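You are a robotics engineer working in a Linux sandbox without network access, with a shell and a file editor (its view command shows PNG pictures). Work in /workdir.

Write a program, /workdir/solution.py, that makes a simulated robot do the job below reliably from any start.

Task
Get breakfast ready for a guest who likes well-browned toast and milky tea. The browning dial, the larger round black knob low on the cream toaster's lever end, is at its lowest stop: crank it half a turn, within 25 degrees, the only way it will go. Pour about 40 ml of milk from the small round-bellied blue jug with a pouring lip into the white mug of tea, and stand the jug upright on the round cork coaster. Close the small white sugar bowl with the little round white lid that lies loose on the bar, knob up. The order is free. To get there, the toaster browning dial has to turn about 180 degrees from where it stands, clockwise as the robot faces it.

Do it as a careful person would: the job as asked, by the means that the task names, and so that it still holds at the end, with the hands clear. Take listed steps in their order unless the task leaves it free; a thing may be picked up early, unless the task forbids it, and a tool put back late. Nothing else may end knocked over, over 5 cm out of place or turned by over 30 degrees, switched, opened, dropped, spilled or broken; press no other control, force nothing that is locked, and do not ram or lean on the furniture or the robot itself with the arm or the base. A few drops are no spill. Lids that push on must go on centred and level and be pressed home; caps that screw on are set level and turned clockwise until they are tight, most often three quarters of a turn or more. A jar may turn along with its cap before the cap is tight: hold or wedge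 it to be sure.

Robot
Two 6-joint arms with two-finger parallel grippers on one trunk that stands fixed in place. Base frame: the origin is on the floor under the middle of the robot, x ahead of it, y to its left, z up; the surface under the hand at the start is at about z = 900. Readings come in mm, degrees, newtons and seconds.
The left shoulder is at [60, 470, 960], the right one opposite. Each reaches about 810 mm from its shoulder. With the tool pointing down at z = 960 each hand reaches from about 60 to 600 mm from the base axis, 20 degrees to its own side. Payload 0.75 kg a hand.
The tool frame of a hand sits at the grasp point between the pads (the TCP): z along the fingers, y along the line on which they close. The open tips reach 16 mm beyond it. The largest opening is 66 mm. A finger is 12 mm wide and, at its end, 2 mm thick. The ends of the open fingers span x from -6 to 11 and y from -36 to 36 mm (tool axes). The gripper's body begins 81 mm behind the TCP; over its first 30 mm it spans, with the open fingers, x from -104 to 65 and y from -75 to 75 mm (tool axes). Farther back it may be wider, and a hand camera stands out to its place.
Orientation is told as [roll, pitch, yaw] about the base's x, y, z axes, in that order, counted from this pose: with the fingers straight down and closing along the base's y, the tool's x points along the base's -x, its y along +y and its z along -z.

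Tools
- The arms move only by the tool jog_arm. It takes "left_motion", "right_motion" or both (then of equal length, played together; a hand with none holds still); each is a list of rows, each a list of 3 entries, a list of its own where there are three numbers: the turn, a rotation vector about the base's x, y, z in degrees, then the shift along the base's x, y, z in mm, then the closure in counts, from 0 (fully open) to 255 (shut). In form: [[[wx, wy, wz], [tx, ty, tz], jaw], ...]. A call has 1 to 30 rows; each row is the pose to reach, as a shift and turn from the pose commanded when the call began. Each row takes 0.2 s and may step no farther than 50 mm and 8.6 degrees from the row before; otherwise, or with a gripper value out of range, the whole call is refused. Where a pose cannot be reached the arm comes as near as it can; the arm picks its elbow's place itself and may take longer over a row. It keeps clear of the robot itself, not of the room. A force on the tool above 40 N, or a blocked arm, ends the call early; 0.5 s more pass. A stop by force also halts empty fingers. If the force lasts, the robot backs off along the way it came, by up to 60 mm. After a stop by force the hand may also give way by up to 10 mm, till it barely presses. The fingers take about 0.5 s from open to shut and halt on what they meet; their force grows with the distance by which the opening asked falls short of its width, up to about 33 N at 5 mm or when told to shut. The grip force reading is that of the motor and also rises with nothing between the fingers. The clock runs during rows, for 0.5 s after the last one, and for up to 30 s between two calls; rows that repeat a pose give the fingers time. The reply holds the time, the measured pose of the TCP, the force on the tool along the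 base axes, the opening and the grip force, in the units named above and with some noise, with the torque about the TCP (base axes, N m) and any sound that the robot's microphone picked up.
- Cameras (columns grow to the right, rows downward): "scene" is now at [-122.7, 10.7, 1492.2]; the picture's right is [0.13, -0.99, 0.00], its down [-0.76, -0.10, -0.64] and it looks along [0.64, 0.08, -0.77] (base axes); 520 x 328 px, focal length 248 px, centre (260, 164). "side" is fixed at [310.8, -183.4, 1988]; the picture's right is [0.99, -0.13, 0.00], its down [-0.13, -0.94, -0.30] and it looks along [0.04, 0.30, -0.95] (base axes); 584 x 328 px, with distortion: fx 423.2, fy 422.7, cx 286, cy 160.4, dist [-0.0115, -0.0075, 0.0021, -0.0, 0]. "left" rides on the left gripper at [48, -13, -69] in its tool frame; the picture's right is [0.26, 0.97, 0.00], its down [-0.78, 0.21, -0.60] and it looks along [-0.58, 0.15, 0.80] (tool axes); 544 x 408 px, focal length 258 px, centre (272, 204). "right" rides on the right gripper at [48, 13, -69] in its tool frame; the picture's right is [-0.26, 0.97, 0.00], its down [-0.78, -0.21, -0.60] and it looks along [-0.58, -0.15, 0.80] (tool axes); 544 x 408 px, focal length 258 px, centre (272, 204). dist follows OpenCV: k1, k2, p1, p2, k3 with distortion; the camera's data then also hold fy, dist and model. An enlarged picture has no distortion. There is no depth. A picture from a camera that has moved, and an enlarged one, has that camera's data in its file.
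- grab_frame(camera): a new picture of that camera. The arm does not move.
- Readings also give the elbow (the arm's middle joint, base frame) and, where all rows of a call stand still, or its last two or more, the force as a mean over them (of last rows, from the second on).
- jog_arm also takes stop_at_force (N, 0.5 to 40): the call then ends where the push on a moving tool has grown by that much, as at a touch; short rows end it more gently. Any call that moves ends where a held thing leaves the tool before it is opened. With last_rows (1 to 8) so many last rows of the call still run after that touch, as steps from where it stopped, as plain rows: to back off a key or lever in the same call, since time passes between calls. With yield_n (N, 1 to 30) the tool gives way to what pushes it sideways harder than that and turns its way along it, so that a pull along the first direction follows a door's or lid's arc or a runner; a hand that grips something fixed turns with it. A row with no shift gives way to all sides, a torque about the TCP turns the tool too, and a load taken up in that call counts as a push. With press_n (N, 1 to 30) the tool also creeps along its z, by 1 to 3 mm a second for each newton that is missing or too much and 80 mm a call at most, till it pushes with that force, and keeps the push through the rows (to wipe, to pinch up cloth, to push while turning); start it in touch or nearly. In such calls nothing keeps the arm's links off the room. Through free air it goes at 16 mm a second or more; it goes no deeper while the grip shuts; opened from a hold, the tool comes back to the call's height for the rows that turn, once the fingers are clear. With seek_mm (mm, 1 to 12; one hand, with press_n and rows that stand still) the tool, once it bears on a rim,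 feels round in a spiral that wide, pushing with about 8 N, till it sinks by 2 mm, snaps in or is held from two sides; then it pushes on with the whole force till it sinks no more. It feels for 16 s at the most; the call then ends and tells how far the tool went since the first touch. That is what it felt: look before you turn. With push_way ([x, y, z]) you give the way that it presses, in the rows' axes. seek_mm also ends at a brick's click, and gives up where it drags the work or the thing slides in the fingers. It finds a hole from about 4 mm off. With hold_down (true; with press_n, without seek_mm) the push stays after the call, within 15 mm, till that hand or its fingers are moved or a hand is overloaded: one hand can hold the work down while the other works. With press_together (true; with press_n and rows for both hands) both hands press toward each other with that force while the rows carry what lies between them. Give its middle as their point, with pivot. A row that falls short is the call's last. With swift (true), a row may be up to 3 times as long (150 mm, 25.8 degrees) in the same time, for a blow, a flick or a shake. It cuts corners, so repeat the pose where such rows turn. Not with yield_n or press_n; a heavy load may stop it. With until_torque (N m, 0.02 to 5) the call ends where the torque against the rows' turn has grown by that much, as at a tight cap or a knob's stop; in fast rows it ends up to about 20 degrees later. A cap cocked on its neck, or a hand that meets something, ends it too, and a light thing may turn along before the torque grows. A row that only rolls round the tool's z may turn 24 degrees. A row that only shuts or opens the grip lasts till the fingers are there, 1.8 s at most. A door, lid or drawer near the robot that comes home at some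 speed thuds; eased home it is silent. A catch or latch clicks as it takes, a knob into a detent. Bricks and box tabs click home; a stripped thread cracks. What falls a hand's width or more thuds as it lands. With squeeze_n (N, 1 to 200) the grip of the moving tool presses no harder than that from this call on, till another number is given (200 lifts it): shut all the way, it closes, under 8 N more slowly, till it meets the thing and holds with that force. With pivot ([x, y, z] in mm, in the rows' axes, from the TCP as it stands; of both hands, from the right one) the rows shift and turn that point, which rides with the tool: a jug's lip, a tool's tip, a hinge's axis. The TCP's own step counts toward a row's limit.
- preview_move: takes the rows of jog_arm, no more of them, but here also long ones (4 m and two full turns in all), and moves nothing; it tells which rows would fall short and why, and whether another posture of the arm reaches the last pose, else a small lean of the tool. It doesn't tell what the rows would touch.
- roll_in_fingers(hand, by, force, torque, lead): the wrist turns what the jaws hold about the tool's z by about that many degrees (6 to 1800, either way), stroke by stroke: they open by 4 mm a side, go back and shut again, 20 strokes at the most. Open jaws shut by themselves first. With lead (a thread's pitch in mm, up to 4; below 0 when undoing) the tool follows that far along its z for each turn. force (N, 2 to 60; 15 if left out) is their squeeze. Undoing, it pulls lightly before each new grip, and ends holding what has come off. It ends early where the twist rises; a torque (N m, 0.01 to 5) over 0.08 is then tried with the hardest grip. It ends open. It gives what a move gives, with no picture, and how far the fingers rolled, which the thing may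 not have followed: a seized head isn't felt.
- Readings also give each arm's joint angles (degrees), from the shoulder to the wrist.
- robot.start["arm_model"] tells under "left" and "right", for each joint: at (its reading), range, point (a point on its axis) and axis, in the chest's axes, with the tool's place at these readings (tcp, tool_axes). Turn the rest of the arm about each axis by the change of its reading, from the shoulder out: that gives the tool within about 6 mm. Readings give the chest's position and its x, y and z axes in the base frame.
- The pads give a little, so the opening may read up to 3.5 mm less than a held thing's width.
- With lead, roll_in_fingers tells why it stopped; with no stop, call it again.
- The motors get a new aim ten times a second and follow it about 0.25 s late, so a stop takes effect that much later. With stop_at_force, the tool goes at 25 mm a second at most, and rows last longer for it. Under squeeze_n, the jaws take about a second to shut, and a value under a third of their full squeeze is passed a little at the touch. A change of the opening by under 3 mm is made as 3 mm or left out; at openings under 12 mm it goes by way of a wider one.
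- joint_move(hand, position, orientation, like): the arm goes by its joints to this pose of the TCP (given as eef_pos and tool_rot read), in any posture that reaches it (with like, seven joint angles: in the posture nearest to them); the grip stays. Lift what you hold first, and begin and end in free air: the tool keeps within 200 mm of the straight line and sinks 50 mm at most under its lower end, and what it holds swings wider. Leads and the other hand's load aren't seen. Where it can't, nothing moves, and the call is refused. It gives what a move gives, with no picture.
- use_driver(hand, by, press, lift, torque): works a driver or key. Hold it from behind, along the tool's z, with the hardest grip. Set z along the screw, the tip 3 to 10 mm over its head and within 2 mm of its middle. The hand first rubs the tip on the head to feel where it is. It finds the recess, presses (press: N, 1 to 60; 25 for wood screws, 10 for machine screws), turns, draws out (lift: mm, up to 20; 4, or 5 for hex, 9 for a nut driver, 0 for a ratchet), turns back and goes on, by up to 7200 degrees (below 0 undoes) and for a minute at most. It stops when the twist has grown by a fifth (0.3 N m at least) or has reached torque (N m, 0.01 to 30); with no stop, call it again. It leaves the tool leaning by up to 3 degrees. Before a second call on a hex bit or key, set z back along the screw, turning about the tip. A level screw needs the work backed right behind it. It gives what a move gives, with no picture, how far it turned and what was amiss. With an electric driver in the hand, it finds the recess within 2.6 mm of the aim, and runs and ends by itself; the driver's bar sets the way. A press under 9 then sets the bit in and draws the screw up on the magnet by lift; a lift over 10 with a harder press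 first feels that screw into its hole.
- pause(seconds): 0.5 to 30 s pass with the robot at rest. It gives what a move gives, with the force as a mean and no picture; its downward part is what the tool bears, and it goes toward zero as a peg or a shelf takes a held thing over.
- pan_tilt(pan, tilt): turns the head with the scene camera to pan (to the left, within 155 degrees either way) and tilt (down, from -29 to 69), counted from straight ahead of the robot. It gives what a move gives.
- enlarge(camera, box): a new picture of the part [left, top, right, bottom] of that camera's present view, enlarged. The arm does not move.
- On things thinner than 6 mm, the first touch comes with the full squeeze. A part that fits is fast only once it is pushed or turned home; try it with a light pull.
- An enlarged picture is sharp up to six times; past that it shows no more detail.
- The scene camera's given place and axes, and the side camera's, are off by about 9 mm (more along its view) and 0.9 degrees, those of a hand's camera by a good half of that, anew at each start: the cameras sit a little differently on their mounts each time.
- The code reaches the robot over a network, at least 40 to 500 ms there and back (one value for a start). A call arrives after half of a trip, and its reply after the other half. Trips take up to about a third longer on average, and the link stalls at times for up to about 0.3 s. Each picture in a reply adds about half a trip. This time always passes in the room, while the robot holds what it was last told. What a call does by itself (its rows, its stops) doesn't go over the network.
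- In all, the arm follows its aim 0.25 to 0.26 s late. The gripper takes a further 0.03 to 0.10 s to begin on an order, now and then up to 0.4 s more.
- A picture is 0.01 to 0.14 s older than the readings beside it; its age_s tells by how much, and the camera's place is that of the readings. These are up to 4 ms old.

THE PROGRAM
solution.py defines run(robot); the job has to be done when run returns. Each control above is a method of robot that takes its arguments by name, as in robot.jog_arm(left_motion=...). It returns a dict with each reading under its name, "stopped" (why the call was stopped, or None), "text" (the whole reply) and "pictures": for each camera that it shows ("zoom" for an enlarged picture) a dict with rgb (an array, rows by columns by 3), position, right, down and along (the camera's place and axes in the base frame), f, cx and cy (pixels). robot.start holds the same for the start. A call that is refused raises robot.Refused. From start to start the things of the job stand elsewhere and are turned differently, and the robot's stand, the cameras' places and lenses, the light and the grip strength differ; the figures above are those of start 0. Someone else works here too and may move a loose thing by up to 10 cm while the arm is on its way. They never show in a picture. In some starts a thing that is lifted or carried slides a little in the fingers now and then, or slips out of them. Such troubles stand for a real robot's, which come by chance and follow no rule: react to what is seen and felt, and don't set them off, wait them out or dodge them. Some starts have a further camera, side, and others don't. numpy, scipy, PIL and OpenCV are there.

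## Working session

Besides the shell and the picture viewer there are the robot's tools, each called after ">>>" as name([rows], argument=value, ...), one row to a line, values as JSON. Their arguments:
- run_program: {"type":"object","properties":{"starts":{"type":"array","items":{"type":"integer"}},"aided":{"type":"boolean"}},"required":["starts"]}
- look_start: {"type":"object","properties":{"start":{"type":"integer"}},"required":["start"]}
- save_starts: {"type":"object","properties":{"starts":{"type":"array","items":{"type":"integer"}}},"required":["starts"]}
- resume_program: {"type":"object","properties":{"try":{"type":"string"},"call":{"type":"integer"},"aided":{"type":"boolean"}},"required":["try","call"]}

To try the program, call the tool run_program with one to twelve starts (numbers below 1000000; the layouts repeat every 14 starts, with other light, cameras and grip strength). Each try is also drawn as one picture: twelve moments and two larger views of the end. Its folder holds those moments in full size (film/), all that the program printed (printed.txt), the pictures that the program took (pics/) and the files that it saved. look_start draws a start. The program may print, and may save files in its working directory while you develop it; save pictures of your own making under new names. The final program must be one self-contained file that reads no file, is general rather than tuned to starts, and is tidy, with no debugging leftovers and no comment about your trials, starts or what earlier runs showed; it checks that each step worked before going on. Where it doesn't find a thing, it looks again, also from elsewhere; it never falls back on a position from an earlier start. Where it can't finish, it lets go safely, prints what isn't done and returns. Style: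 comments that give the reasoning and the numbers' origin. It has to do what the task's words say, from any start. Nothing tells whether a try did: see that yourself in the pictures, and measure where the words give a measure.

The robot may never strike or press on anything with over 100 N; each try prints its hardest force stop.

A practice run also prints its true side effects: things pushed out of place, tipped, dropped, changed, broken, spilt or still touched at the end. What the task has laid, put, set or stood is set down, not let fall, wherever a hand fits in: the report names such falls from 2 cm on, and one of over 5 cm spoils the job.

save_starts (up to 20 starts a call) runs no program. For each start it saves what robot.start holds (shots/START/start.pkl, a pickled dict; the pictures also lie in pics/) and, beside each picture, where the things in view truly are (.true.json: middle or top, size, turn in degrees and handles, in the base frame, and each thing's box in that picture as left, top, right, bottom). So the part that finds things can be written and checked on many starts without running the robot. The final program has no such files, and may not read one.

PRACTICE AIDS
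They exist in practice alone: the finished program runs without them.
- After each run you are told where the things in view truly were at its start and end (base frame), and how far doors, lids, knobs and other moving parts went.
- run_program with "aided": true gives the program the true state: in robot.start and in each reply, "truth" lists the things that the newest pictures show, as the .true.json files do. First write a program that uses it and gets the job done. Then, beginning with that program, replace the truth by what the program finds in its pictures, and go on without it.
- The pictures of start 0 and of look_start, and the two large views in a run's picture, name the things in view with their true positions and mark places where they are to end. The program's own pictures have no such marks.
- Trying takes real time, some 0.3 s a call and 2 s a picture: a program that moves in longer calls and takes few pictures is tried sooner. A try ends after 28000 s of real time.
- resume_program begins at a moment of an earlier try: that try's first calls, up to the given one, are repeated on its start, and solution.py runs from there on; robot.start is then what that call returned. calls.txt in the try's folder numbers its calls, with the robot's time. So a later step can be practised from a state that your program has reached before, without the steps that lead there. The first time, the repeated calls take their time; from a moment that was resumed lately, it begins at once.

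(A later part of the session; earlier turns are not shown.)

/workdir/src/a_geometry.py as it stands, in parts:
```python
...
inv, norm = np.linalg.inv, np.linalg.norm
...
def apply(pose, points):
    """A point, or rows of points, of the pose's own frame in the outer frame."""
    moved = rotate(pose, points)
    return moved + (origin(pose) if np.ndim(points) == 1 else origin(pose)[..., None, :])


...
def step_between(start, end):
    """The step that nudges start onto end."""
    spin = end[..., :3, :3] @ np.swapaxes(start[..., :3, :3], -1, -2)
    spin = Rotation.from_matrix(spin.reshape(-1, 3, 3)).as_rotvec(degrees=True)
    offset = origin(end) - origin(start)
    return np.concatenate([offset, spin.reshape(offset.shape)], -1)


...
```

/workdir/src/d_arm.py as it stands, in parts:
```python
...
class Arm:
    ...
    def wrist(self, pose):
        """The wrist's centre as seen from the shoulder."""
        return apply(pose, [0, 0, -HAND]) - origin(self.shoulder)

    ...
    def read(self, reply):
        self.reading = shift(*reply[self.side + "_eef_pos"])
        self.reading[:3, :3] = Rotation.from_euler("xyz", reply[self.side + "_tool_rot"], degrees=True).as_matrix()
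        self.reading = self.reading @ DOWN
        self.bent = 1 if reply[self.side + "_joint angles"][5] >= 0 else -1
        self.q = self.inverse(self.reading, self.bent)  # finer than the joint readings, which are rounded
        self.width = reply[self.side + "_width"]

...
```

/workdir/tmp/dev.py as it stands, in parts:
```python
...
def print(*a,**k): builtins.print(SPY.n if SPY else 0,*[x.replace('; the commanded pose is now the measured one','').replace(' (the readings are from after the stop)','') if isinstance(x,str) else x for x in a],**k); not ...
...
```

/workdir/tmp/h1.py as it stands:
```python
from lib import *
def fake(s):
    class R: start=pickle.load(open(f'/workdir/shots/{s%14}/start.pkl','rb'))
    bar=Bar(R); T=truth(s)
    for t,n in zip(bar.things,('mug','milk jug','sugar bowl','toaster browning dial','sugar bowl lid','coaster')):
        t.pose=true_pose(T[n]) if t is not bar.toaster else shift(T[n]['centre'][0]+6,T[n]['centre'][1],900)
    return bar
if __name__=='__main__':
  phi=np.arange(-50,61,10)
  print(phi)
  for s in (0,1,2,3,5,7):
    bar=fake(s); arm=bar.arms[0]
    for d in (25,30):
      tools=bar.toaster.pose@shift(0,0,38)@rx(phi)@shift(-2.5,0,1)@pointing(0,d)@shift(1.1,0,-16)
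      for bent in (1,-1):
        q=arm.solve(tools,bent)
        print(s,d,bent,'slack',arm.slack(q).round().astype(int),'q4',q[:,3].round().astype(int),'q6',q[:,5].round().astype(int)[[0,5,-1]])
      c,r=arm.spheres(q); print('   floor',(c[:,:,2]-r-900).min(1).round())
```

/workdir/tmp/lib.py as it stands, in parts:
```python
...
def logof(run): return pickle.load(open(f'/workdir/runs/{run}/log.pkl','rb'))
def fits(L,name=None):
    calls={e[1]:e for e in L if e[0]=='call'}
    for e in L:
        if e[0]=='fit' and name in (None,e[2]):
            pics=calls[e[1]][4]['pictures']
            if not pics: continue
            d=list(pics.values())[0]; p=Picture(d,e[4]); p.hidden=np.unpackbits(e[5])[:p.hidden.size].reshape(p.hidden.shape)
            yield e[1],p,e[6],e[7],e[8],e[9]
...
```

```bash
cd /workdir/tmp; cat > n4.py <<'E'
from h1 import *
def show(run,ns):
    L=logof(run); C={e[1]:e for e in L if e[0]=='call'}; bar=fake(0)
    for n in ns:
        e=C[n]
        if e[2]!='jog_arm': print(n,e[2],e[4].get('stopped')); continue
        side='left' if 'left_motion' in e[3] else 'right'; arm=bar.arms[side=='right']; r=e[4]; arm.read(r)
        rows=e[3][side+'_motion']; T=np.array([x[1] for x in rows])
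        print(n,side,'t',r['t'],'rows',len(rows),'pos',r[side+'_eef_pos'],'rot',r[side+'_tool_rot'],'span %.0f'%norm(arm.wrist(arm.reading)),'F',r[side+'_force'],(r['stopped'] or '')[:60])
        if r['stopped'] and V: print(T.round().astype(int).tolist())
V=len(sys.argv)>4
if __name__=='__main__': show(sys.argv[1],range(int(sys.argv[2]),int(sys.argv[3])+1))
E
python3 n4.py 017_start22 239 244 v;python3 n4.py 017_start22 272 276 v; python3 n4.py 017_start15 286 292 v; echo; python3 n4.py 017_start21 94 140 | grep -v -e enlarge -e grab | cut -c1-190
```

```text
239 left t 348.8 rows 3 pos [368.7, -49.5, 989.3] rot [5.1, -43.6, -72.6] span 498 F [-6.9, 10.7, -0.1] 
240 grab_frame None
241 left t 350.8 rows 5 pos [368.5, -48.7, 1009.4] rot [5.3, -42.9, -72.8] span 507 F [-0.2, 0.2, -12.6] 
242 grab_frame None
243 left t 356.4 rows 23 pos [415.2, 12.9, 1018.6] rot [5.4, -45.3, -23.1] span 512 F [-8.5, 18.5, -6.1] 
244 left t 359.7 rows 29 pos [410.8, 48.8, 1060.5] rot [4.1, -46.8, -4.0] span 528 F [1.6, -1.1, 0.9] stopped in row 11 (left hand): the held thing left the tool;
[[-3, 1, 13], [-4, 4, 39], [-5, 5, 53], [-3, 9, 60], [-3, 14, 58], [-3, 18, 55], [-3, 22, 53], [-4, 27, 51], [-5, 31, 49], [-6, 36, 46], [-7, 40, 44], [-9, 45, 42], [-11, 49, 39], [-13, 54, 37], [-16, 58, 35], [-19, 63, 35], [-22, 68, 35], [-26, 73, 35], [-29, 77, 35], [-33, 82, 35], [-39, 86, 34], [-45, 90, 32], [-49, 94, 32], [-54, 99, 32], [-60, 103, 31], [-65, 107, 31], [-69, 112, 20], [-68, 110, 10], [-68, 110, 5]]
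272 left t 388.1 rows 3 pos [404.2, 38.0, 985.8] rot [3.7, -42.5, -100.2] span 494 F [-7.6, 7.1, 0.3] 
273 grab_frame None
274 left t 390.1 rows 5 pos [405.3, 38.7, 1005.0] rot [3.7, -41.9, -100.2] span 503 F [-0.6, -1.9, -13.3] 
275 grab_frame None
276 left t 395.0 rows 28 pos [369.7, 64.9, 1053.7] rot [5.8, -44.0, -67.8] span 441 F [2.3, -1.8, 2.4] stopped in row 18 (left hand): the held thing left the tool;
[[0, 1, 6], [0, 1, 16], [0, 2, 31], [-4, 0, 39], [-8, 1, 33], [-11, 0, 33], [-13, 1, 33], [-16, 2, 33], [-18, 3, 32], [-21, 4, 32], [-24, 6, 32], [-26, 9, 32], [-28, 12, 32], [-31, 15, 31], [-33, 19, 31], [-35, 23, 31], [-38, 28, 30], [-40, 33, 30], [-42, 38, 30], [-45, 44, 29], [-47, 50, 29], [-50, 56, 29], [-53, 64, 27], [-55, 71, 27], [-58, 79, 27], [-59, 81, 20], [-57, 78, -7], [-57, 78, -12]]
286 left t 348.2 rows 6 pos [454.4, -35.1, 998.8] rot [-2.3, -47.0, -63.7] span 531 F [-13.6, 15.9, -2.7] 
287 grab_frame None
288 left t 350.0 rows 3 pos [454.9, -36.5, 999.4] rot [-2.0, -47.3, -64.0] span 531 F [-14.0, 14.1, 0.2] 
289 grab_frame None
290 left t 351.9 rows 5 pos [454.9, -35.3, 1019.5] rot [-1.5, -46.7, -64.5] span 539 F [-0.2, 0.2, -13.8] 
291 grab_frame None
292 left t 354.9 rows 30 pos [463.6, -3.4, 1068.0] rot [-1.7, -47.3, -56.5] span 536 F [7.2, -8.1, 6.1] stopped in row 8 (left hand): the held thing left the tool; 
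[[0, 3, 5], [-3, 5, 14], [-6, 8, 28], [-5, 14, 37], [0, 21, 31], [5, 28, 30], [10, 35, 30], [15, 43, 29], [20, 51, 28], [24, 59, 28], [28, 67, 27], [32, 75, 26], [36, 84, 25], [40, 92, 24], [43, 101, 23], [46, 110, 23], [49, 120, 21], [51, 129, 19], [54, 139, 18], [56, 148, 17], [58, 158, 16], [59, 167, 15], [61, 177, 15], [62, 186, 14], [62, 196, 13], [63, 206, 12], [63, 216, 11], [63, 225, 10], [62, 235, 9], [61, 245, 8]]

95 left t 152.5 rows 22 pos [506.3, 113.8, 1015.5] rot [0.0, -43.8, -45.2] span 478 F [-15.3, 10.6, -6.8] 
96 left t 159.0 rows 28 pos [584.4, 208.5, 1105.3] rot [-0.1, -44.3, -2.4] span 545 F [-11.8, 7.7, -5.2] 
100 left t 167.7 rows 30 pos [601.9, 196.8, 1089.3] rot [42.4, -11.7, -74.3] span 563 F [-2.8, 2.5, -1.1] 
101 left t 168.7 rows 1 pos [601.9, 196.7, 1089.2] rot [42.6, -11.0, -75.0] span 563 F [-17.6, 12.3, -10.5] 
106 left t 174.1 rows 11 pos [629.6, 178.2, 1051.1] rot [42.1, -11.1, -75.7] span 576 F [-23.3, 15.0, -10.0] 
107 left t 175.1 rows 1 pos [629.5, 177.1, 1051.5] rot [42.3, -10.9, -76.0] span 576 F [-23.8, 17.7, -12.4] 
108 left t 178.4 rows 12 pos [628.4, 177.1, 1043.5] rot [46.2, -6.3, -76.2] span 572 F [-3.8, 4.9, -0.5] 
109 left t 180.8 rows 8 pos [628.2, 176.9, 1042.6] rot [46.3, -6.2, -76.1] span 572 F [2.8, -1.2, 1.8] 
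114 left t 186.6 rows 13 pos [627.9, 174.5, 1043.1] rot [48.7, -1.5, -77.3] span 574 F [3.2, -3.5, 3.1] 
115 left t 189.0 rows 8 pos [627.5, 173.8, 1041.0] rot [48.7, -1.2, -77.3] span 573 F [-7.9, 6.6, -1.7] 
120 left t 194.7 rows 13 pos [625.5, 174.6, 1039.5] rot [51.9, 4.4, -76.7] span 574 F [-8.3, 7.2, -1.8] 
121 left t 197.1 rows 8 pos [625.4, 174.4, 1038.6] rot [51.8, 4.4, -76.8] span 573 F [-3.4, 3.2, -0.6] 
126 left t 201.9 rows 9 pos [628.9, 178.0, 1046.6] rot [39.8, -2.7, -74.1] span 598 F [-25.7, 17.7, -13.0] 
127 left t 203.2 rows 8 pos [624.9, 180.2, 1044.2] rot [39.0, -2.4, -73.9] span 595 F [-28.5, 20.5, -14.1] stopped in row 3 (left hand): the force on the tool passed i
128 joint_move None
129 left t 205.6 rows 14 pos [623.1, 179.3, 1040.8] rot [38.2, -2.5, -73.9] span 595 F [-1.2, 0.4, -0.9] stopped in row 4 (left hand): the force on the tool passed i
130 joint_move None
131 left t 208.1 rows 25 pos [621.2, 181.1, 1037.4] rot [37.5, -2.3, -73.8] span 593 F [-7.1, 5.3, -3.4] stopped in row 4 (left hand): the force on the tool passed i
132 joint_move None
133 left t 210.5 rows 8 pos [617.7, 181.1, 1039.1] rot [37.0, -2.5, -73.8] span 592 F [-12.6, 9.3, -4.5] stopped in row 3 (left hand): the force on the tool passed i
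134 joint_move None
135 left t 212.9 rows 14 pos [616.3, 181.5, 1038.3] rot [36.6, -2.9, -73.6] span 591 F [2.9, -3.7, 3.1] stopped in row 4 (left hand): the force on the tool passed i
136 joint_move None
137 left t 216.2 rows 25 pos [614.4, 183.5, 1044.3] rot [37.2, -2.7, -73.7] span 590 F [11.0, -9.3, 5.7] stopped in row 8 (left hand): the force on the tool passed i
139 joint_move None
140 left t 219.3 rows 30 pos [609.4, 184.6, 1039.5] rot [36.1, -2.6, -73.4] span 587 F [-25.1, 17.0, -12.1] stopped in row 3 (left hand): the force on the tool passed i
```

```bash
cd /workdir/tmp; for s in 5 22 21 26; do echo == $s; grep -e check_grip -e '>>' -e STOPPED -e 'measure' ../runs/017_start$s/detail.txt | python3 -c "
import sys,re
for l in sys.stdin:
    if 'check_grip' in l:
        v=[float(x) for x in re.findall(r'-?\d+\.\d*',l.split('[')[1])]
        if 'JUG' in l and (max(map(abs,v[:3]))>1.8 or max(map(abs,v[3:]))>2): print(l.strip()[:120])
    elif 'measure' in l: print(l.split()[0],l.split()[2][0],l.split()[5],l.split()[7],end=' | ')
    elif 'STOPPED' not in l: print(l.strip()[:70])
"; done; python3 n4.py 017_start26 141 232 | grep -v -e enlarge -e grab -e joint| cut -c1-150 | awk 'NR<8 || NR>17'
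```

```text
== 5
69 T 0.0 48.0 | 69 >> take jug left [399.5 172. ] dip 45 aside -47
82 >> pour [  2.2  70.  -20. ]
85   fit JUG hand check_grip q0.74 s0.38 z1.7 [ 4.4 -1.8  0.3 -2.3 -3.2 -0.7]
93 T 0.0 48.0 | 98   fit JUG hand check_grip q0.83 s0.37 z1.9 [ 1.9 -0.1 -0.8  0.4 -3.1  1.4]
101 F 0.0 53.8 | 106 T 0.0 53.8 | 110 >> Trouble with the milk: the jug has slid in the fingers.
130 T 0.9 53.8 | 130 >> take jug left [401.3 170.9] dip 45 aside -47
145 >> pour [  2.2  70.  -20. ]
148   fit JUG hand check_grip q0.87 s0.37 z1.5 [ 2.3 -2.1  0.4 -2.1 -2.1 -1.7]
156 T 0.0 53.8 | 164 F 0.0 58.7 | 169 T 0.9 58.7 | 177   fit JUG hand check_grip q0.87 s0.36 z0.8 [ 2.2 -0.1 -1.2  0.4 -1.4  1.5]
180 F 0.9 64.1 | 185 T 0.9 64.1 | 197 F 0.9 70.1 | 202 T 25.3 70.1 | 204   fit JUG hand check_grip q0.87 s0.36 z1.5 [ 1.7 -0.  -0.5  0.1 -2.9  0.6]
211   fit JUG hand check_grip q0.88 s0.36 z1.7 [ 2.6 -0.2 -0.9  0.7 -2.1  2.4]
215 >> Trouble with the milk: the jug has slid in the fingers.
239 T 31.6 73.2 | 239 >> take jug left [402.8 170.6] dip 45 aside -47
255 >> pour [  2.2  70.  -20. ]
258   fit JUG hand check_grip q0.65 s0.40 z1.6 [-1.6  2.1  3.   1.4  1.2  0.4]
266 T 33.4 73.2 | 275 F 33.4 74.6 | 280 T 33.4 74.6 | 291 F 33.4 76.7 | 296 T 40.6 76.7 | 297 >> poured 40.6 tilt 76.7
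323 T 38.8 76.7 | 323 >> take lid right [ 457.2 -241.8] dip 60 aside -150
363 T 38.8 76.7 | 365 >> Done: dial turned 181 degrees, 39 ml poured, jug and lid in pla
365 >> robot t 545 real 965 cpu 55
== 22
81 T 0.0 48.0 | 81 >> take jug right [360.6 -31.9] dip 45 aside 47
93 >> pour [  3.9 300.   27. ]
96   fit JUG hand check_grip q0.97 s0.38 z1.5 [ 0.2  0.4  0.   1.5 -0.7  2.7]
103 F 0.0 48.0 | 107 T 0.0 48.0 | 109   fit JUG hand check_grip q0.89 s0.36 z1.3 [ 2.1 -0.4 -2.  -0.3 -2.6 -0.9]
118 F 0.0 53.4 | 123 T 0.0 53.4 | 134 F 0.0 58.5 | 139 T 0.0 58.5 | 150 F 0.0 63.7 | 155 T 8.1 63.7 | 165 F 8.1 68.8 | 170 T 31.6 68.8 | 181 F 31.6 70.0 | 186 T 37.9 70.0 | 198 F 37.9 70.7 | 203 T 40.6 70.7 | 204 >> poured 40.6 tilt 70.7
208 >> Trouble with the milk: the jug has slid in the fingers.
228 T 40.6 70.7 | 228 >> take jug left [361.4 -31.6] dip 45 aside -140
244 s 11 hand): | 244 T milk: left | 259 T 40.6 70.7 | 259 >> take jug left [397.5  55.1] dip 45 aside 140
276 s 18 hand): | 276 T milk: left | 331 >> take lid right [ 388.2 -345.3] dip 60 aside -160
337 >> Trouble with the lid: the lid is not where it was.
357 >> take lid right [ 449.2 -360.5] dip 60 aside -170
443 >> Not done: the milk could not be checked (the jug is not to be s
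443 >> robot t 545 real 1300 cpu 85
== 21
75 T 0.0 48.0 | 75 >> take jug left [341.4  63.2] dip 45 aside 47
94 >> pour [  3.4 240.   20. ]
97   fit JUG hand check_grip q0.65 s0.51 z1.8 [ 6.5 -0.4 -0.3 -0.5 -4.7  1.9]
105 T 0.9 48.0 | 113 T 0.9 53.8 | 119 T 0.9 58.9 | 122   fit JUG hand check_grip q0.60 s0.50 z2.2 [ 5.7 -7.3 -4.9 -4.7 -1.1 -3.6]
125 F 0.9 64.4 | 127 s 3 hand): | 129 s 4 hand): | 131 s 4 hand): | 133 s 3 hand): | 135 s 4 hand): | 137 s 8 hand): | 137 T milk: left | 140 s 3 hand): | 165 T 0.0 64.4 | 165 >> take jug left [340.6  58.1] dip 45 aside 47
179 >> pour [  3.4 240.   20. ]
186   fit JUG hand check_grip q0.89 s0.44 z2.1 [ 0.7 -2.  -0.9 -3.6 -2.7  0.3]
189 T 0.9 64.4 | 199   fit JUG hand check_grip q0.81 s0.44 z1.0 [ 2.  -1.4 -0.8 -1.6 -1.3 -1.6]
202 F 0.9 70.2 | 207 T 26.2 70.2 | 219 F 26.2 73.3 | 224 T 39.7 73.3 | 226 >> poured 39.7 tilt 73.3
254 T 40.6 73.3 | 254 >> take lid right [ 430.5 -277.9] dip 70 aside -150
299 T 40.6 73.3 | 301 >> Done: dial turned 181 degrees, 41 ml poured, jug and lid in pla
301 >> robot t 450 real 708 cpu 45
== 26
15 >> take jug left [475.2 213.1] dip 45 aside -47
126 T 0.0 48.0 | 126 >> take jug right [319.2  41.4] dip 35 aside -30
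141 >> pour [  6.6 130.  -33. ]
148   fit JUG hand check_grip q0.89 s0.42 z1.4 [ 3.1  5.7 -2.2  3.4 -1.   2. ]
151 T 0.0 48.0 | 157   fit JUG hand check_grip q0.97 s0.40 z1.1 [ 2.2  2.9 -1.8  1.6  0.2  2.6]
160 T 0.0 53.7 | 166 T 0.0 58.8 | 172 F 0.0 63.8 | 174 s 4 hand): | 179 T 0.0 63.8 | 184 s 5 hand): | 186 s 8 hand): | 195 F 0.0 70.2 | 197 s 3 hand): | 202 T 19.9 70.2 | 204   fit JUG hand check_grip q0.95 s0.40 z1.2 [ 1.9  4.5 -1.9  2.4 -0.2  2.3]
206 s 5 hand): | 208 s 6 hand): | 214   fit JUG hand check_grip q0.93 s0.41 z1.0 [ 2.4  3.1 -1.9  1.5  0.3  2.5]
217 F 19.9 74.4 | 219 s 4 hand): | 221 s 4 hand): | 223 s 7 hand): | 226 s 3 hand): | 228 s 4 hand): | 230 s 5 hand): | 230 T milk: right | 231   fit JUG hand check_grip q0.91 s0.43 z1.8 [ 3.5  5.9 -2.3  3.7 -1.1  3.3]
255 T 29.8 74.4 | 255 >> take jug right [320.6  42.8] dip 45 aside 47
269 >> pour [  5.4 290.   33. ]
280 F 29.8 74.4 | 284 T 29.8 74.4 | 295 F 29.8 77.0 | 300 T 46.0 77.0 | 301 >> poured 46.0 tilt 77.0
324 T 46.0 77.0 | 324 >> take lid right [ 498.5 -299.8] dip 70 aside -160
366 T 46.9 77.0 | 368 >> Done: dial turned 183 degrees, 47 ml poured, jug and lid in pla
368 >> robot t 452 real 903 cpu 55
142 right t 170.9 rows 10 pos [430.6, -1.1, 1013.9] rot [-5.7, -54.1, 33.6] span 487 F [-8.8, -14.0, -2.9] 
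143 right t 175.9 rows 22 pos [574.5, -86.5, 1103.1] rot [-5.2, -53.2, 30.3] span 553 F [-18.9, -15.7, -10.5] 
147 right t 183.0 rows 28 pos [560.4, -91.1, 1087.6] rot [-44.0, -16.8, 97.0] span 555 F [-18.7, -17.5, -10.3] 
152 right t 186.9 rows 11 pos [583.9, -70.0, 1048.8] rot [-42.4, -13.8, 94.5] span 577 F [-23.5, -22.6, -12.9] 
153 right t 187.9 rows 1 pos [583.6, -71.4, 1047.8] rot [-42.2, -13.3, 94.2] span 578 F [-15.7, -14.7, -8.8] 
154 right t 188.7 rows 1 pos [583.9, -72.2, 1046.2] rot [-42.3, -12.8, 94.4] span 577 F [27.6, 25.9, 4.7] 
155 right t 191.5 rows 11 pos [579.8, -70.2, 1044.7] rot [-46.0, -8.8, 95.5] span 571 F [-1.7, -2.6, -11.1] 
182 right t 221.9 rows 11 pos [582.8, -70.1, 1050.5] rot [-42.1, -10.6, 90.0] span 588 F [-15.8, -15.3, -6.4] 
183 right t 222.7 rows 1 pos [584.0, -71.0, 1049.2] rot [-42.2, -10.4, 89.5] span 589 F [-22.7, -23.3, -13.0] 
184 right t 224.2 rows 13 pos [582.0, -70.0, 1044.2] rot [-43.1, -8.6, 90.1] span 586 F [-3.7, -4.9, -3.0] stopped in row 5 (right hand): the force on
186 right t 227.0 rows 20 pos [579.6, -69.0, 1043.1] rot [-44.1, -7.1, 90.4] span 585 F [-21.7, -22.4, -12.9] stopped in row 8 (right hand): the force
188 right t 234.4 rows 30 pos [578.4, -65.7, 1041.4] rot [-49.8, -1.1, 91.3] span 580 F [-2.2, -2.8, 1.4] 
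189 right t 235.6 rows 3 pos [578.0, -65.4, 1037.0] rot [-49.7, -0.2, 91.2] span 581 F [-16.6, -18.6, -8.8] 
190 right t 239.8 rows 18 pos [575.6, -64.3, 1038.3] rot [-55.8, 7.6, 90.6] span 578 F [-1.9, -1.8, -0.2] 
191 right t 242.0 rows 8 pos [575.7, -63.9, 1038.3] rot [-56.0, 7.8, 90.7] span 578 F [-0.1, -0.3, 0.5] 
196 right t 245.8 rows 11 pos [583.9, -70.6, 1051.5] rot [-42.1, -10.2, 89.4] span 590 F [-6.1, -5.2, -12.6] 
197 right t 246.9 rows 7 pos [579.2, -75.4, 1053.8] rot [-41.5, -10.0, 89.1] span 587 F [-18.2, -18.0, -8.9] stopped in row 3 (right hand): the force 
199 right t 250.7 rows 12 pos [559.5, -91.6, 1085.0] rot [-41.6, -9.5, 89.5] span 578 F [24.9, 23.3, 5.4] 
200 right t 252.3 rows 5 pos [536.4, -121.4, 1086.9] rot [-42.4, -9.3, 89.3] span 545 F [20.8, 20.6, 5.6] 
203 right t 254.3 rows 5 pos [559.0, -91.9, 1087.0] rot [-41.5, -9.9, 89.5] span 578 F [-21.9, -21.3, -15.6] 
205 right t 257.5 rows 11 pos [584.1, -70.1, 1050.1] rot [-42.2, -7.2, 87.2] span 598 F [-23.9, -25.3, -12.6] 
206 right t 259.0 rows 17 pos [581.4, -68.0, 1043.8] rot [-43.6, -5.3, 87.2] span 596 F [-10.6, -11.5, -8.2] stopped in row 5 (right hand): the force 
208 right t 261.6 rows 29 pos [581.3, -68.6, 1044.6] rot [-44.5, -4.6, 87.4] span 595 F [-10.7, -12.4, -6.2] stopped in row 6 (right hand): the force 
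210 right t 269.0 rows 30 pos [578.2, -65.2, 1046.3] rot [-50.6, 1.2, 87.7] span 591 F [-9.3, -11.6, -3.7] 
211 right t 274.0 rows 22 pos [576.6, -62.3, 1037.9] rot [-54.5, 6.9, 87.4] span 589 F [-3.0, -4.2, -2.0] 
212 right t 277.6 rows 15 pos [574.4, -61.8, 1040.7] rot [-59.8, 12.6, 86.4] span 587 F [2.8, 3.9, 1.5] 
213 right t 279.8 rows 8 pos [574.6, -61.6, 1039.9] rot [-59.8, 12.7, 86.5] span 587 F [3.6, 3.8, 2.2] 
218 right t 284.0 rows 13 pos [578.5, -72.1, 1051.2] rot [-42.3, -5.3, 84.6] span 601 F [4.6, 5.7, -8.6] 
219 right t 285.3 rows 7 pos [572.1, -78.9, 1058.1] rot [-41.8, -5.0, 84.3] span 598 F [-3.9, -3.7, -2.0] stopped in row 4 (right hand): the force on 
221 right t 287.5 rows 9 pos [568.5, -79.6, 1063.9] rot [-41.3, -5.5, 84.2] span 598 F [-16.0, -16.2, -8.8] stopped in row 4 (right hand): the force o
223 right t 290.1 rows 13 pos [567.0, -84.4, 1069.8] rot [-41.6, -5.1, 84.1] span 596 F [-3.1, -3.9, -2.8] stopped in row 7 (right hand): the force on
225 right t 292.6 rows 5 pos [561.0, -88.8, 1082.2] rot [-41.6, -4.6, 84.6] span 595 F [25.2, 24.3, 4.3] 
226 right t 293.8 rows 30 pos [554.5, -95.2, 1092.0] rot [-41.5, -5.0, 84.1] span 592 F [-3.7, -3.7, -0.2] stopped in row 3 (right hand): the force on
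228 right t 295.8 rows 30 pos [553.2, -98.2, 1090.9] rot [-41.0, -4.9, 84.0] span 590 F [6.0, 6.0, 5.4] stopped in row 4 (right hand): the force on th
230 right t 298.1 rows 30 pos [552.2, -97.1, 1084.5] rot [-40.3, -6.1, 83.0] span 588 F [8.8, 9.5, 6.5] stopped in row 5 (right hand): the force on th
```

```bash
cd /workdir/tmp; cat > n5.py <<'E'
from h1 import *
bar=fake(0)
for run in sys.argv[1:]:
    L=logof(run); C={e[1]:e for e in L if e[0]=='call'}
    lines=open(f'../runs/{run}/detail.txt').read().split('\n')
    ns={int(l.split()[0]) for l in lines if 'JUG hand check_grip' in l}; takes=[int(l.split()[0]) for l in lines if 'take jug' in l]
    out={}
    for n,p,prior,cov,pose,q in fits(L,'JUG'):
        if n in ns and q>0.5:
            arm=bar.arms['right' in C[n][4]['pictures']]; out[n]=arm.mount@inv(p.pose)@pose
    print(run); last=None
    for t,t2 in zip(takes,takes[1:]+[9999]):
        G=[(n,g) for n,g in out.items() if t<n<t2]
        if not G: continue
        g0=G[0][1]; s=''; last=g0
        for n,g in G[1:]:
            if norm(apply(g,[0,0,89])-apply(last,[0,0,89]))>1.2 or norm(step_between(last,g)[3:])>2:
                s+=f' {n}:{(apply(g,[0,0,89])-apply(g0,[0,0,89])).round(0).astype(int)} r{step_between(g0,g)[3:].round().astype(int)}'; last=g
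        print('  ',t,s)
E
python3 n5.py 017_start5 017_start22 017_start21 017_start26 017_start15 017_start17 013_start15 013_start17 013_start22 013_start26 013_start21
```

```text
017_start5
   69  85:[ 1  1 -1] r[ 0 -4  1] 90:[ 2  1 -3] r[ 1 -4  1] 98:[ 5  1 -5] r[ 2 -8  2] 111:[ 7  1 -7] r[  4 -10   3]
   130  148:[ 1  0 -1] r[ 1 -3  1] 161:[ 2  0 -2] r[ 0 -3  1] 177:[ 3  1 -3] r[ 1 -5  1] 204:[ 4  1 -5] r[ 2 -7  2] 211:[ 6  1 -6] r[  3 -11   3]
   239  258:[-2  0 -2] r[0 2 0]
017_start22
   81  96:[ 1  0 -1] r[-2 -2 -2] 109:[ 3  0 -2] r[-2 -4 -4] 141:[ 4 -1 -4] r[-3 -6 -4] 188:[ 5  0 -5] r[-4 -5 -5] 208:[ 6  0 -6] r[-4 -7 -6]
   228 
   259 
017_start21
   75  97:[1 0 0] r[-1 -5 -2] 102:[ 2  1 -2] r[-2 -5 -2] 116:[ 3  0 -2] r[-4 -6 -4] 122:[ 1  1 -2] r[ -4 -12  -6]
   165  186:[ 1  0 -2] r[-2 -4 -3] 199:[ 2  0 -3] r[-3 -6 -4] 227:[ 3  0 -4] r[-2 -6 -4]
017_start26
   15 
   126  148:[-1  0  1] r[ 1 -4  1] 157:[0 0 1] r[ 1 -7  0] 181:[0 0 1] r[ 0 -9  0] 204:[0 1 1] r[  0 -13   0] 214:[0 1 1] r[  0 -16   0] 231:[1 1 0] r[  0 -21   0]
   255 
017_start15
   127 
   164  191:[-1  0  0] r[ 0 -1  1] 197:[0 0 0] r[ 0 -3  0] 235:[1 0 0] r[ 0 -5  0]
   274 
   307  325:[ 0 -1 -1] r[ 1 -2  1]
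017_start17
   80 
   123  139:[ 1  1 -2] r[ 0 -4  2] 161:[ 2  0 -3] r[ 0 -4  1]
   206  222:[ 2  0 -1] r[ 0 -1  0]
013_start15
   131  154:[ 1 -1 -1] r[0 0 0]
   177 
   219 
   264 
   294 
   339  358:[ 1  0 -1] r[-1 -3 -1]
   481  515:[0 0 1] r[-1 -3 -1] 534:[ 1 -1  0] r[-2 -6 -3]
   562 
   651 
   682  707:[0 0 0] r[-1 -2 -1] 717:[0 0 0] r[-1 -6 -1] 753:[ 2 -1 -1] r[ -2 -11  -2]
   781 
013_start17
   80 
   127  177:[0 0 0] r[ 1 -2  1]
   210  235:[ 1  0 -1] r[2 0 1]
   256  270:[ 0 -1  0] r[ 0 -3  0]
   292  318:[ 1  0 -1] r[ -1 -10  -2] 328:[ 1  0 -1] r[ -1 -15  -2]
   354 
   481  497:[ 1 -1  0] r[ 1 -5  1]
013_start22
   86  103:[ 0 -1 -1] r[ 0 -2 -1] 131:[ 2 -1 -1] r[-1 -6 -2] 153:[ 3  0 -3] r[-2 -6 -3] 160:[ 3  0 -4] r[-3 -5 -3]
   191  206:[ 2  0 -3] r[ 2 -4  2]
   238  252:[ 0  1 -2] r[0 0 1]
   287 
   346 
   374 
   538  557:[ 1 -1 -2] r[0 0 2]
013_start26
   15 
   116  147:[0 0 0] r[ 0 -2  0] 210:[0 0 0] r[ 1 -4  0] 221:[ 2  0 -2] r[ 1 -8  3]
   246  270:[ 1  0 -1] r[ 0 -2  1]
013_start21
   81 
   109  149:[0 0 0] r[-1 -8 -1]
   178 
   203  228:[ 1  0 -1] r[-2 -6 -3] 236:[ 1  0 -1] r[-2 -9 -3]
   279  294:[ 1  0 -1] r[ 0 -2 -2]
   309  325:[ 1  0 -2] r[-1 -2 -2] 328:[-1  0 -3] r[-1  0  0]
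   409 
   443  469:[ 1 -1 -1] r[-1 -3 -3]
   540 
   575 
   611 
```

```bash
cd /workdir/tmp; for s in 17 15 18 24 27 9; do echo -n "$s: "; grep -e 'measure' -e ' tea ' ../runs/017_start$s/detail.txt | awk '/ tea /{t=$3} /measure/{printf "%s %s %s ml%s t%s | ",$1,substr($3,1,1),t,$6,$8; t="-"}'; echo; done; cat m2.py
```

```text
17: 80 T 68.75 ml0.0 t48.0 | 123 T 68.5 ml-0.9 t48.0 | 147 T 68.5 ml-0.9 t48.0 | 158 T 68.5 ml-0.9 t53.4 | 164 T 68.5 ml-0.9 t58.8 | 170 T 76.5 ml28.0 t64.7 | 176 T 79.5 ml38.8 t67.0 | 206 T 78.5 ml35.2 t67.0 | 246 T 78.5 ml35.2 t67.0 | 314 T 78.5 ml35.2 t67.0 | 
15: 127 T 68.25 ml0.0 t48.0 | 164 T 68.5 ml0.9 t48.0 | 186 T 68.5 ml0.9 t48.0 | 194 T 68.5 ml0.9 t53.4 | 200 T 68.5 ml0.9 t58.6 | 206 T 68.5 ml0.9 t63.4 | 212 F None ml0.9 t68.9 | 217 T 73.0 ml17.1 t68.9 | 228 F None ml17.1 t73.8 | 233 T 77.25 ml32.5 t73.8 | 244 F None ml32.5 t75.7 | 249 T 79.25 ml39.7 t75.7 | 274 T 79.25 ml39.7 t75.7 | 292 s - ml8 thand): | 292 T - mlmilk: tleft | 307 T 79.25 ml39.7 t75.7 | 348 T 79.25 ml39.7 t75.7 | 390 T 79.25 ml39.7 t75.7 | 
18: 81 T 67.75 ml0.0 t48.0 | 107 F None ml0.0 t48.0 | 111 T 67.75 ml0.0 t48.0 | 122 F None ml0.0 t53.1 | 127 T 67.75 ml0.0 t53.1 | 138 F None ml0.0 t58.6 | 143 T 67.75 ml0.0 t58.6 | 153 F None ml0.0 t63.7 | 158 T 68.75 ml3.6 t63.7 | 170 F None ml3.6 t69.5 | 175 T 75.75 ml28.9 t69.5 | 187 F None ml28.9 t70.8 | 192 T 78.0 ml37.0 t70.8 | 202 F None ml37.0 t71.8 | 207 T 78.25 ml37.9 t71.8 | 217 F None ml37.9 t72.3 | 222 T 79.25 ml41.5 t72.3 | 249 T 79.5 ml42.4 t72.3 | 294 T 79.5 ml42.4 t72.3 | 338 T 79.5 ml42.4 t72.3 | 
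24: 82 T 68.25 ml0.0 t48.0 | 108 T 68.25 ml0.0 t48.0 | 116 T 68.25 ml0.0 t53.7 | 122 T 68.25 ml0.0 t58.7 | 128 F None ml0.0 t63.8 | 133 T 68.5 ml0.9 t63.8 | 145 F None ml0.9 t69.5 | 150 T 76.0 ml28.0 t69.5 | 161 F None ml28.0 t71.6 | 166 T 78.75 ml37.9 t71.6 | 177 F None ml37.9 t72.1 | 182 T 78.75 ml37.9 t72.1 | 193 F None ml37.9 t72.6 | 198 T 78.75 ml37.9 t72.6 | 209 F None ml37.9 t73.1 | 214 T 80.25 ml43.3 t73.1 | 242 T 80.0 ml42.4 t73.1 | 298 T 80.25 ml43.3 t73.1 | 
27: 85 T 68.5 ml0.0 t48.0 | 108 T 68.5 ml0.0 t48.0 | 118 T 68.75 ml0.9 t53.3 | 124 F None ml0.9 t58.8 | 129 T 68.75 ml0.9 t58.8 | 139 F None ml0.9 t63.8 | 144 T 68.5 ml0.0 t63.8 | 155 F None ml0.0 t69.2 | 160 T 73.0 ml16.2 t69.2 | 172 F None ml16.2 t73.8 | 177 T 77.75 ml33.4 t73.8 | 189 F None ml33.4 t75.2 | 194 T 79.5 ml39.7 t75.2 | 223 T 79.5 ml39.7 t75.2 | 266 T 79.5 ml39.7 t75.2 | 
9: 84 T 68.25 ml0.0 t48.0 | 114 F None ml0.0 t48.0 | 118 T 68.25 ml0.0 t48.0 | 128 F None ml0.0 t53.9 | 133 T 68.25 ml0.0 t53.9 | 143 F None ml0.0 t59.0 | 148 T 68.75 ml1.8 t59.0 | 158 F None ml1.8 t64.4 | 163 T 75.75 ml27.1 t64.4 | 174 F None ml27.1 t66.7 | 179 T 78.25 ml36.1 t66.7 | 189 F None ml36.1 t67.2 | 194 T 78.5 ml37.0 t67.2 | 204 F None ml37.0 t67.7 | 209 T 78.5 ml37.0 t67.7 | 220 F None ml37.0 t68.2 | 225 T 79.5 ml40.6 t68.2 | 252 T 79.25 ml39.7 t68.2 | 298 T 79.5 ml40.6 t68.2 | 
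from lib import *
def teas(run):
    L=logof(run); calls={e[1]:e for e in L if e[0]=='call'}
    for e in L:
        if e[0]=='tea':
            d=list(calls[e[1]][4]['pictures'].values())[0]; p=Picture(d,e[2]); p.hidden=np.unpackbits(e[3])[:p.hidden.size].reshape(p.hidden.shape)
            yield e[1],p,e[4],e[5]
def crop(p,mug,level,label,sc=3):
    c,dep=p.project(apply(mug,[0,0,85])); R=int(52*p.f/dep); u,v=c.astype(int)
    im=cv2.resize(p.rgb,None,fx=sc,fy=sc,interpolation=cv2.INTER_CUBIC)
    if level:
        ar=shift(*origin(mug))@rz(bearing(origin(mug)-p.eye)+around_zero(68,17))
        for a,b in p.project(apply(ar,[BORE,0,level]))[0]*sc: cv2.circle(im,(int(a),int(b)),2,(255,0,0),-1)
    ar=shift(*origin(mug))@rz(np.arange(0,360,20))
    for a,b in p.project(apply(ar,[36.7,0,95]))[0]*sc: cv2.circle(im,(int(a),int(b)),2,(0,160,0),-1)
    im=im[max(0,(v-R)*sc):(v+R)*sc,max(0,(u-R)*sc):(u+R)*sc]; im=cv2.resize(im,(440,440)); cv2.putText(im,label,(5,18),0,.6,(255,0,0),2); return im
if __name__=='__main__':
    want=list(map(int,sys.argv[2:]))
    tile([crop(p,m,l,f'{n} {l}') for n,p,m,l in teas(sys.argv[1]) if n in want],3)
```

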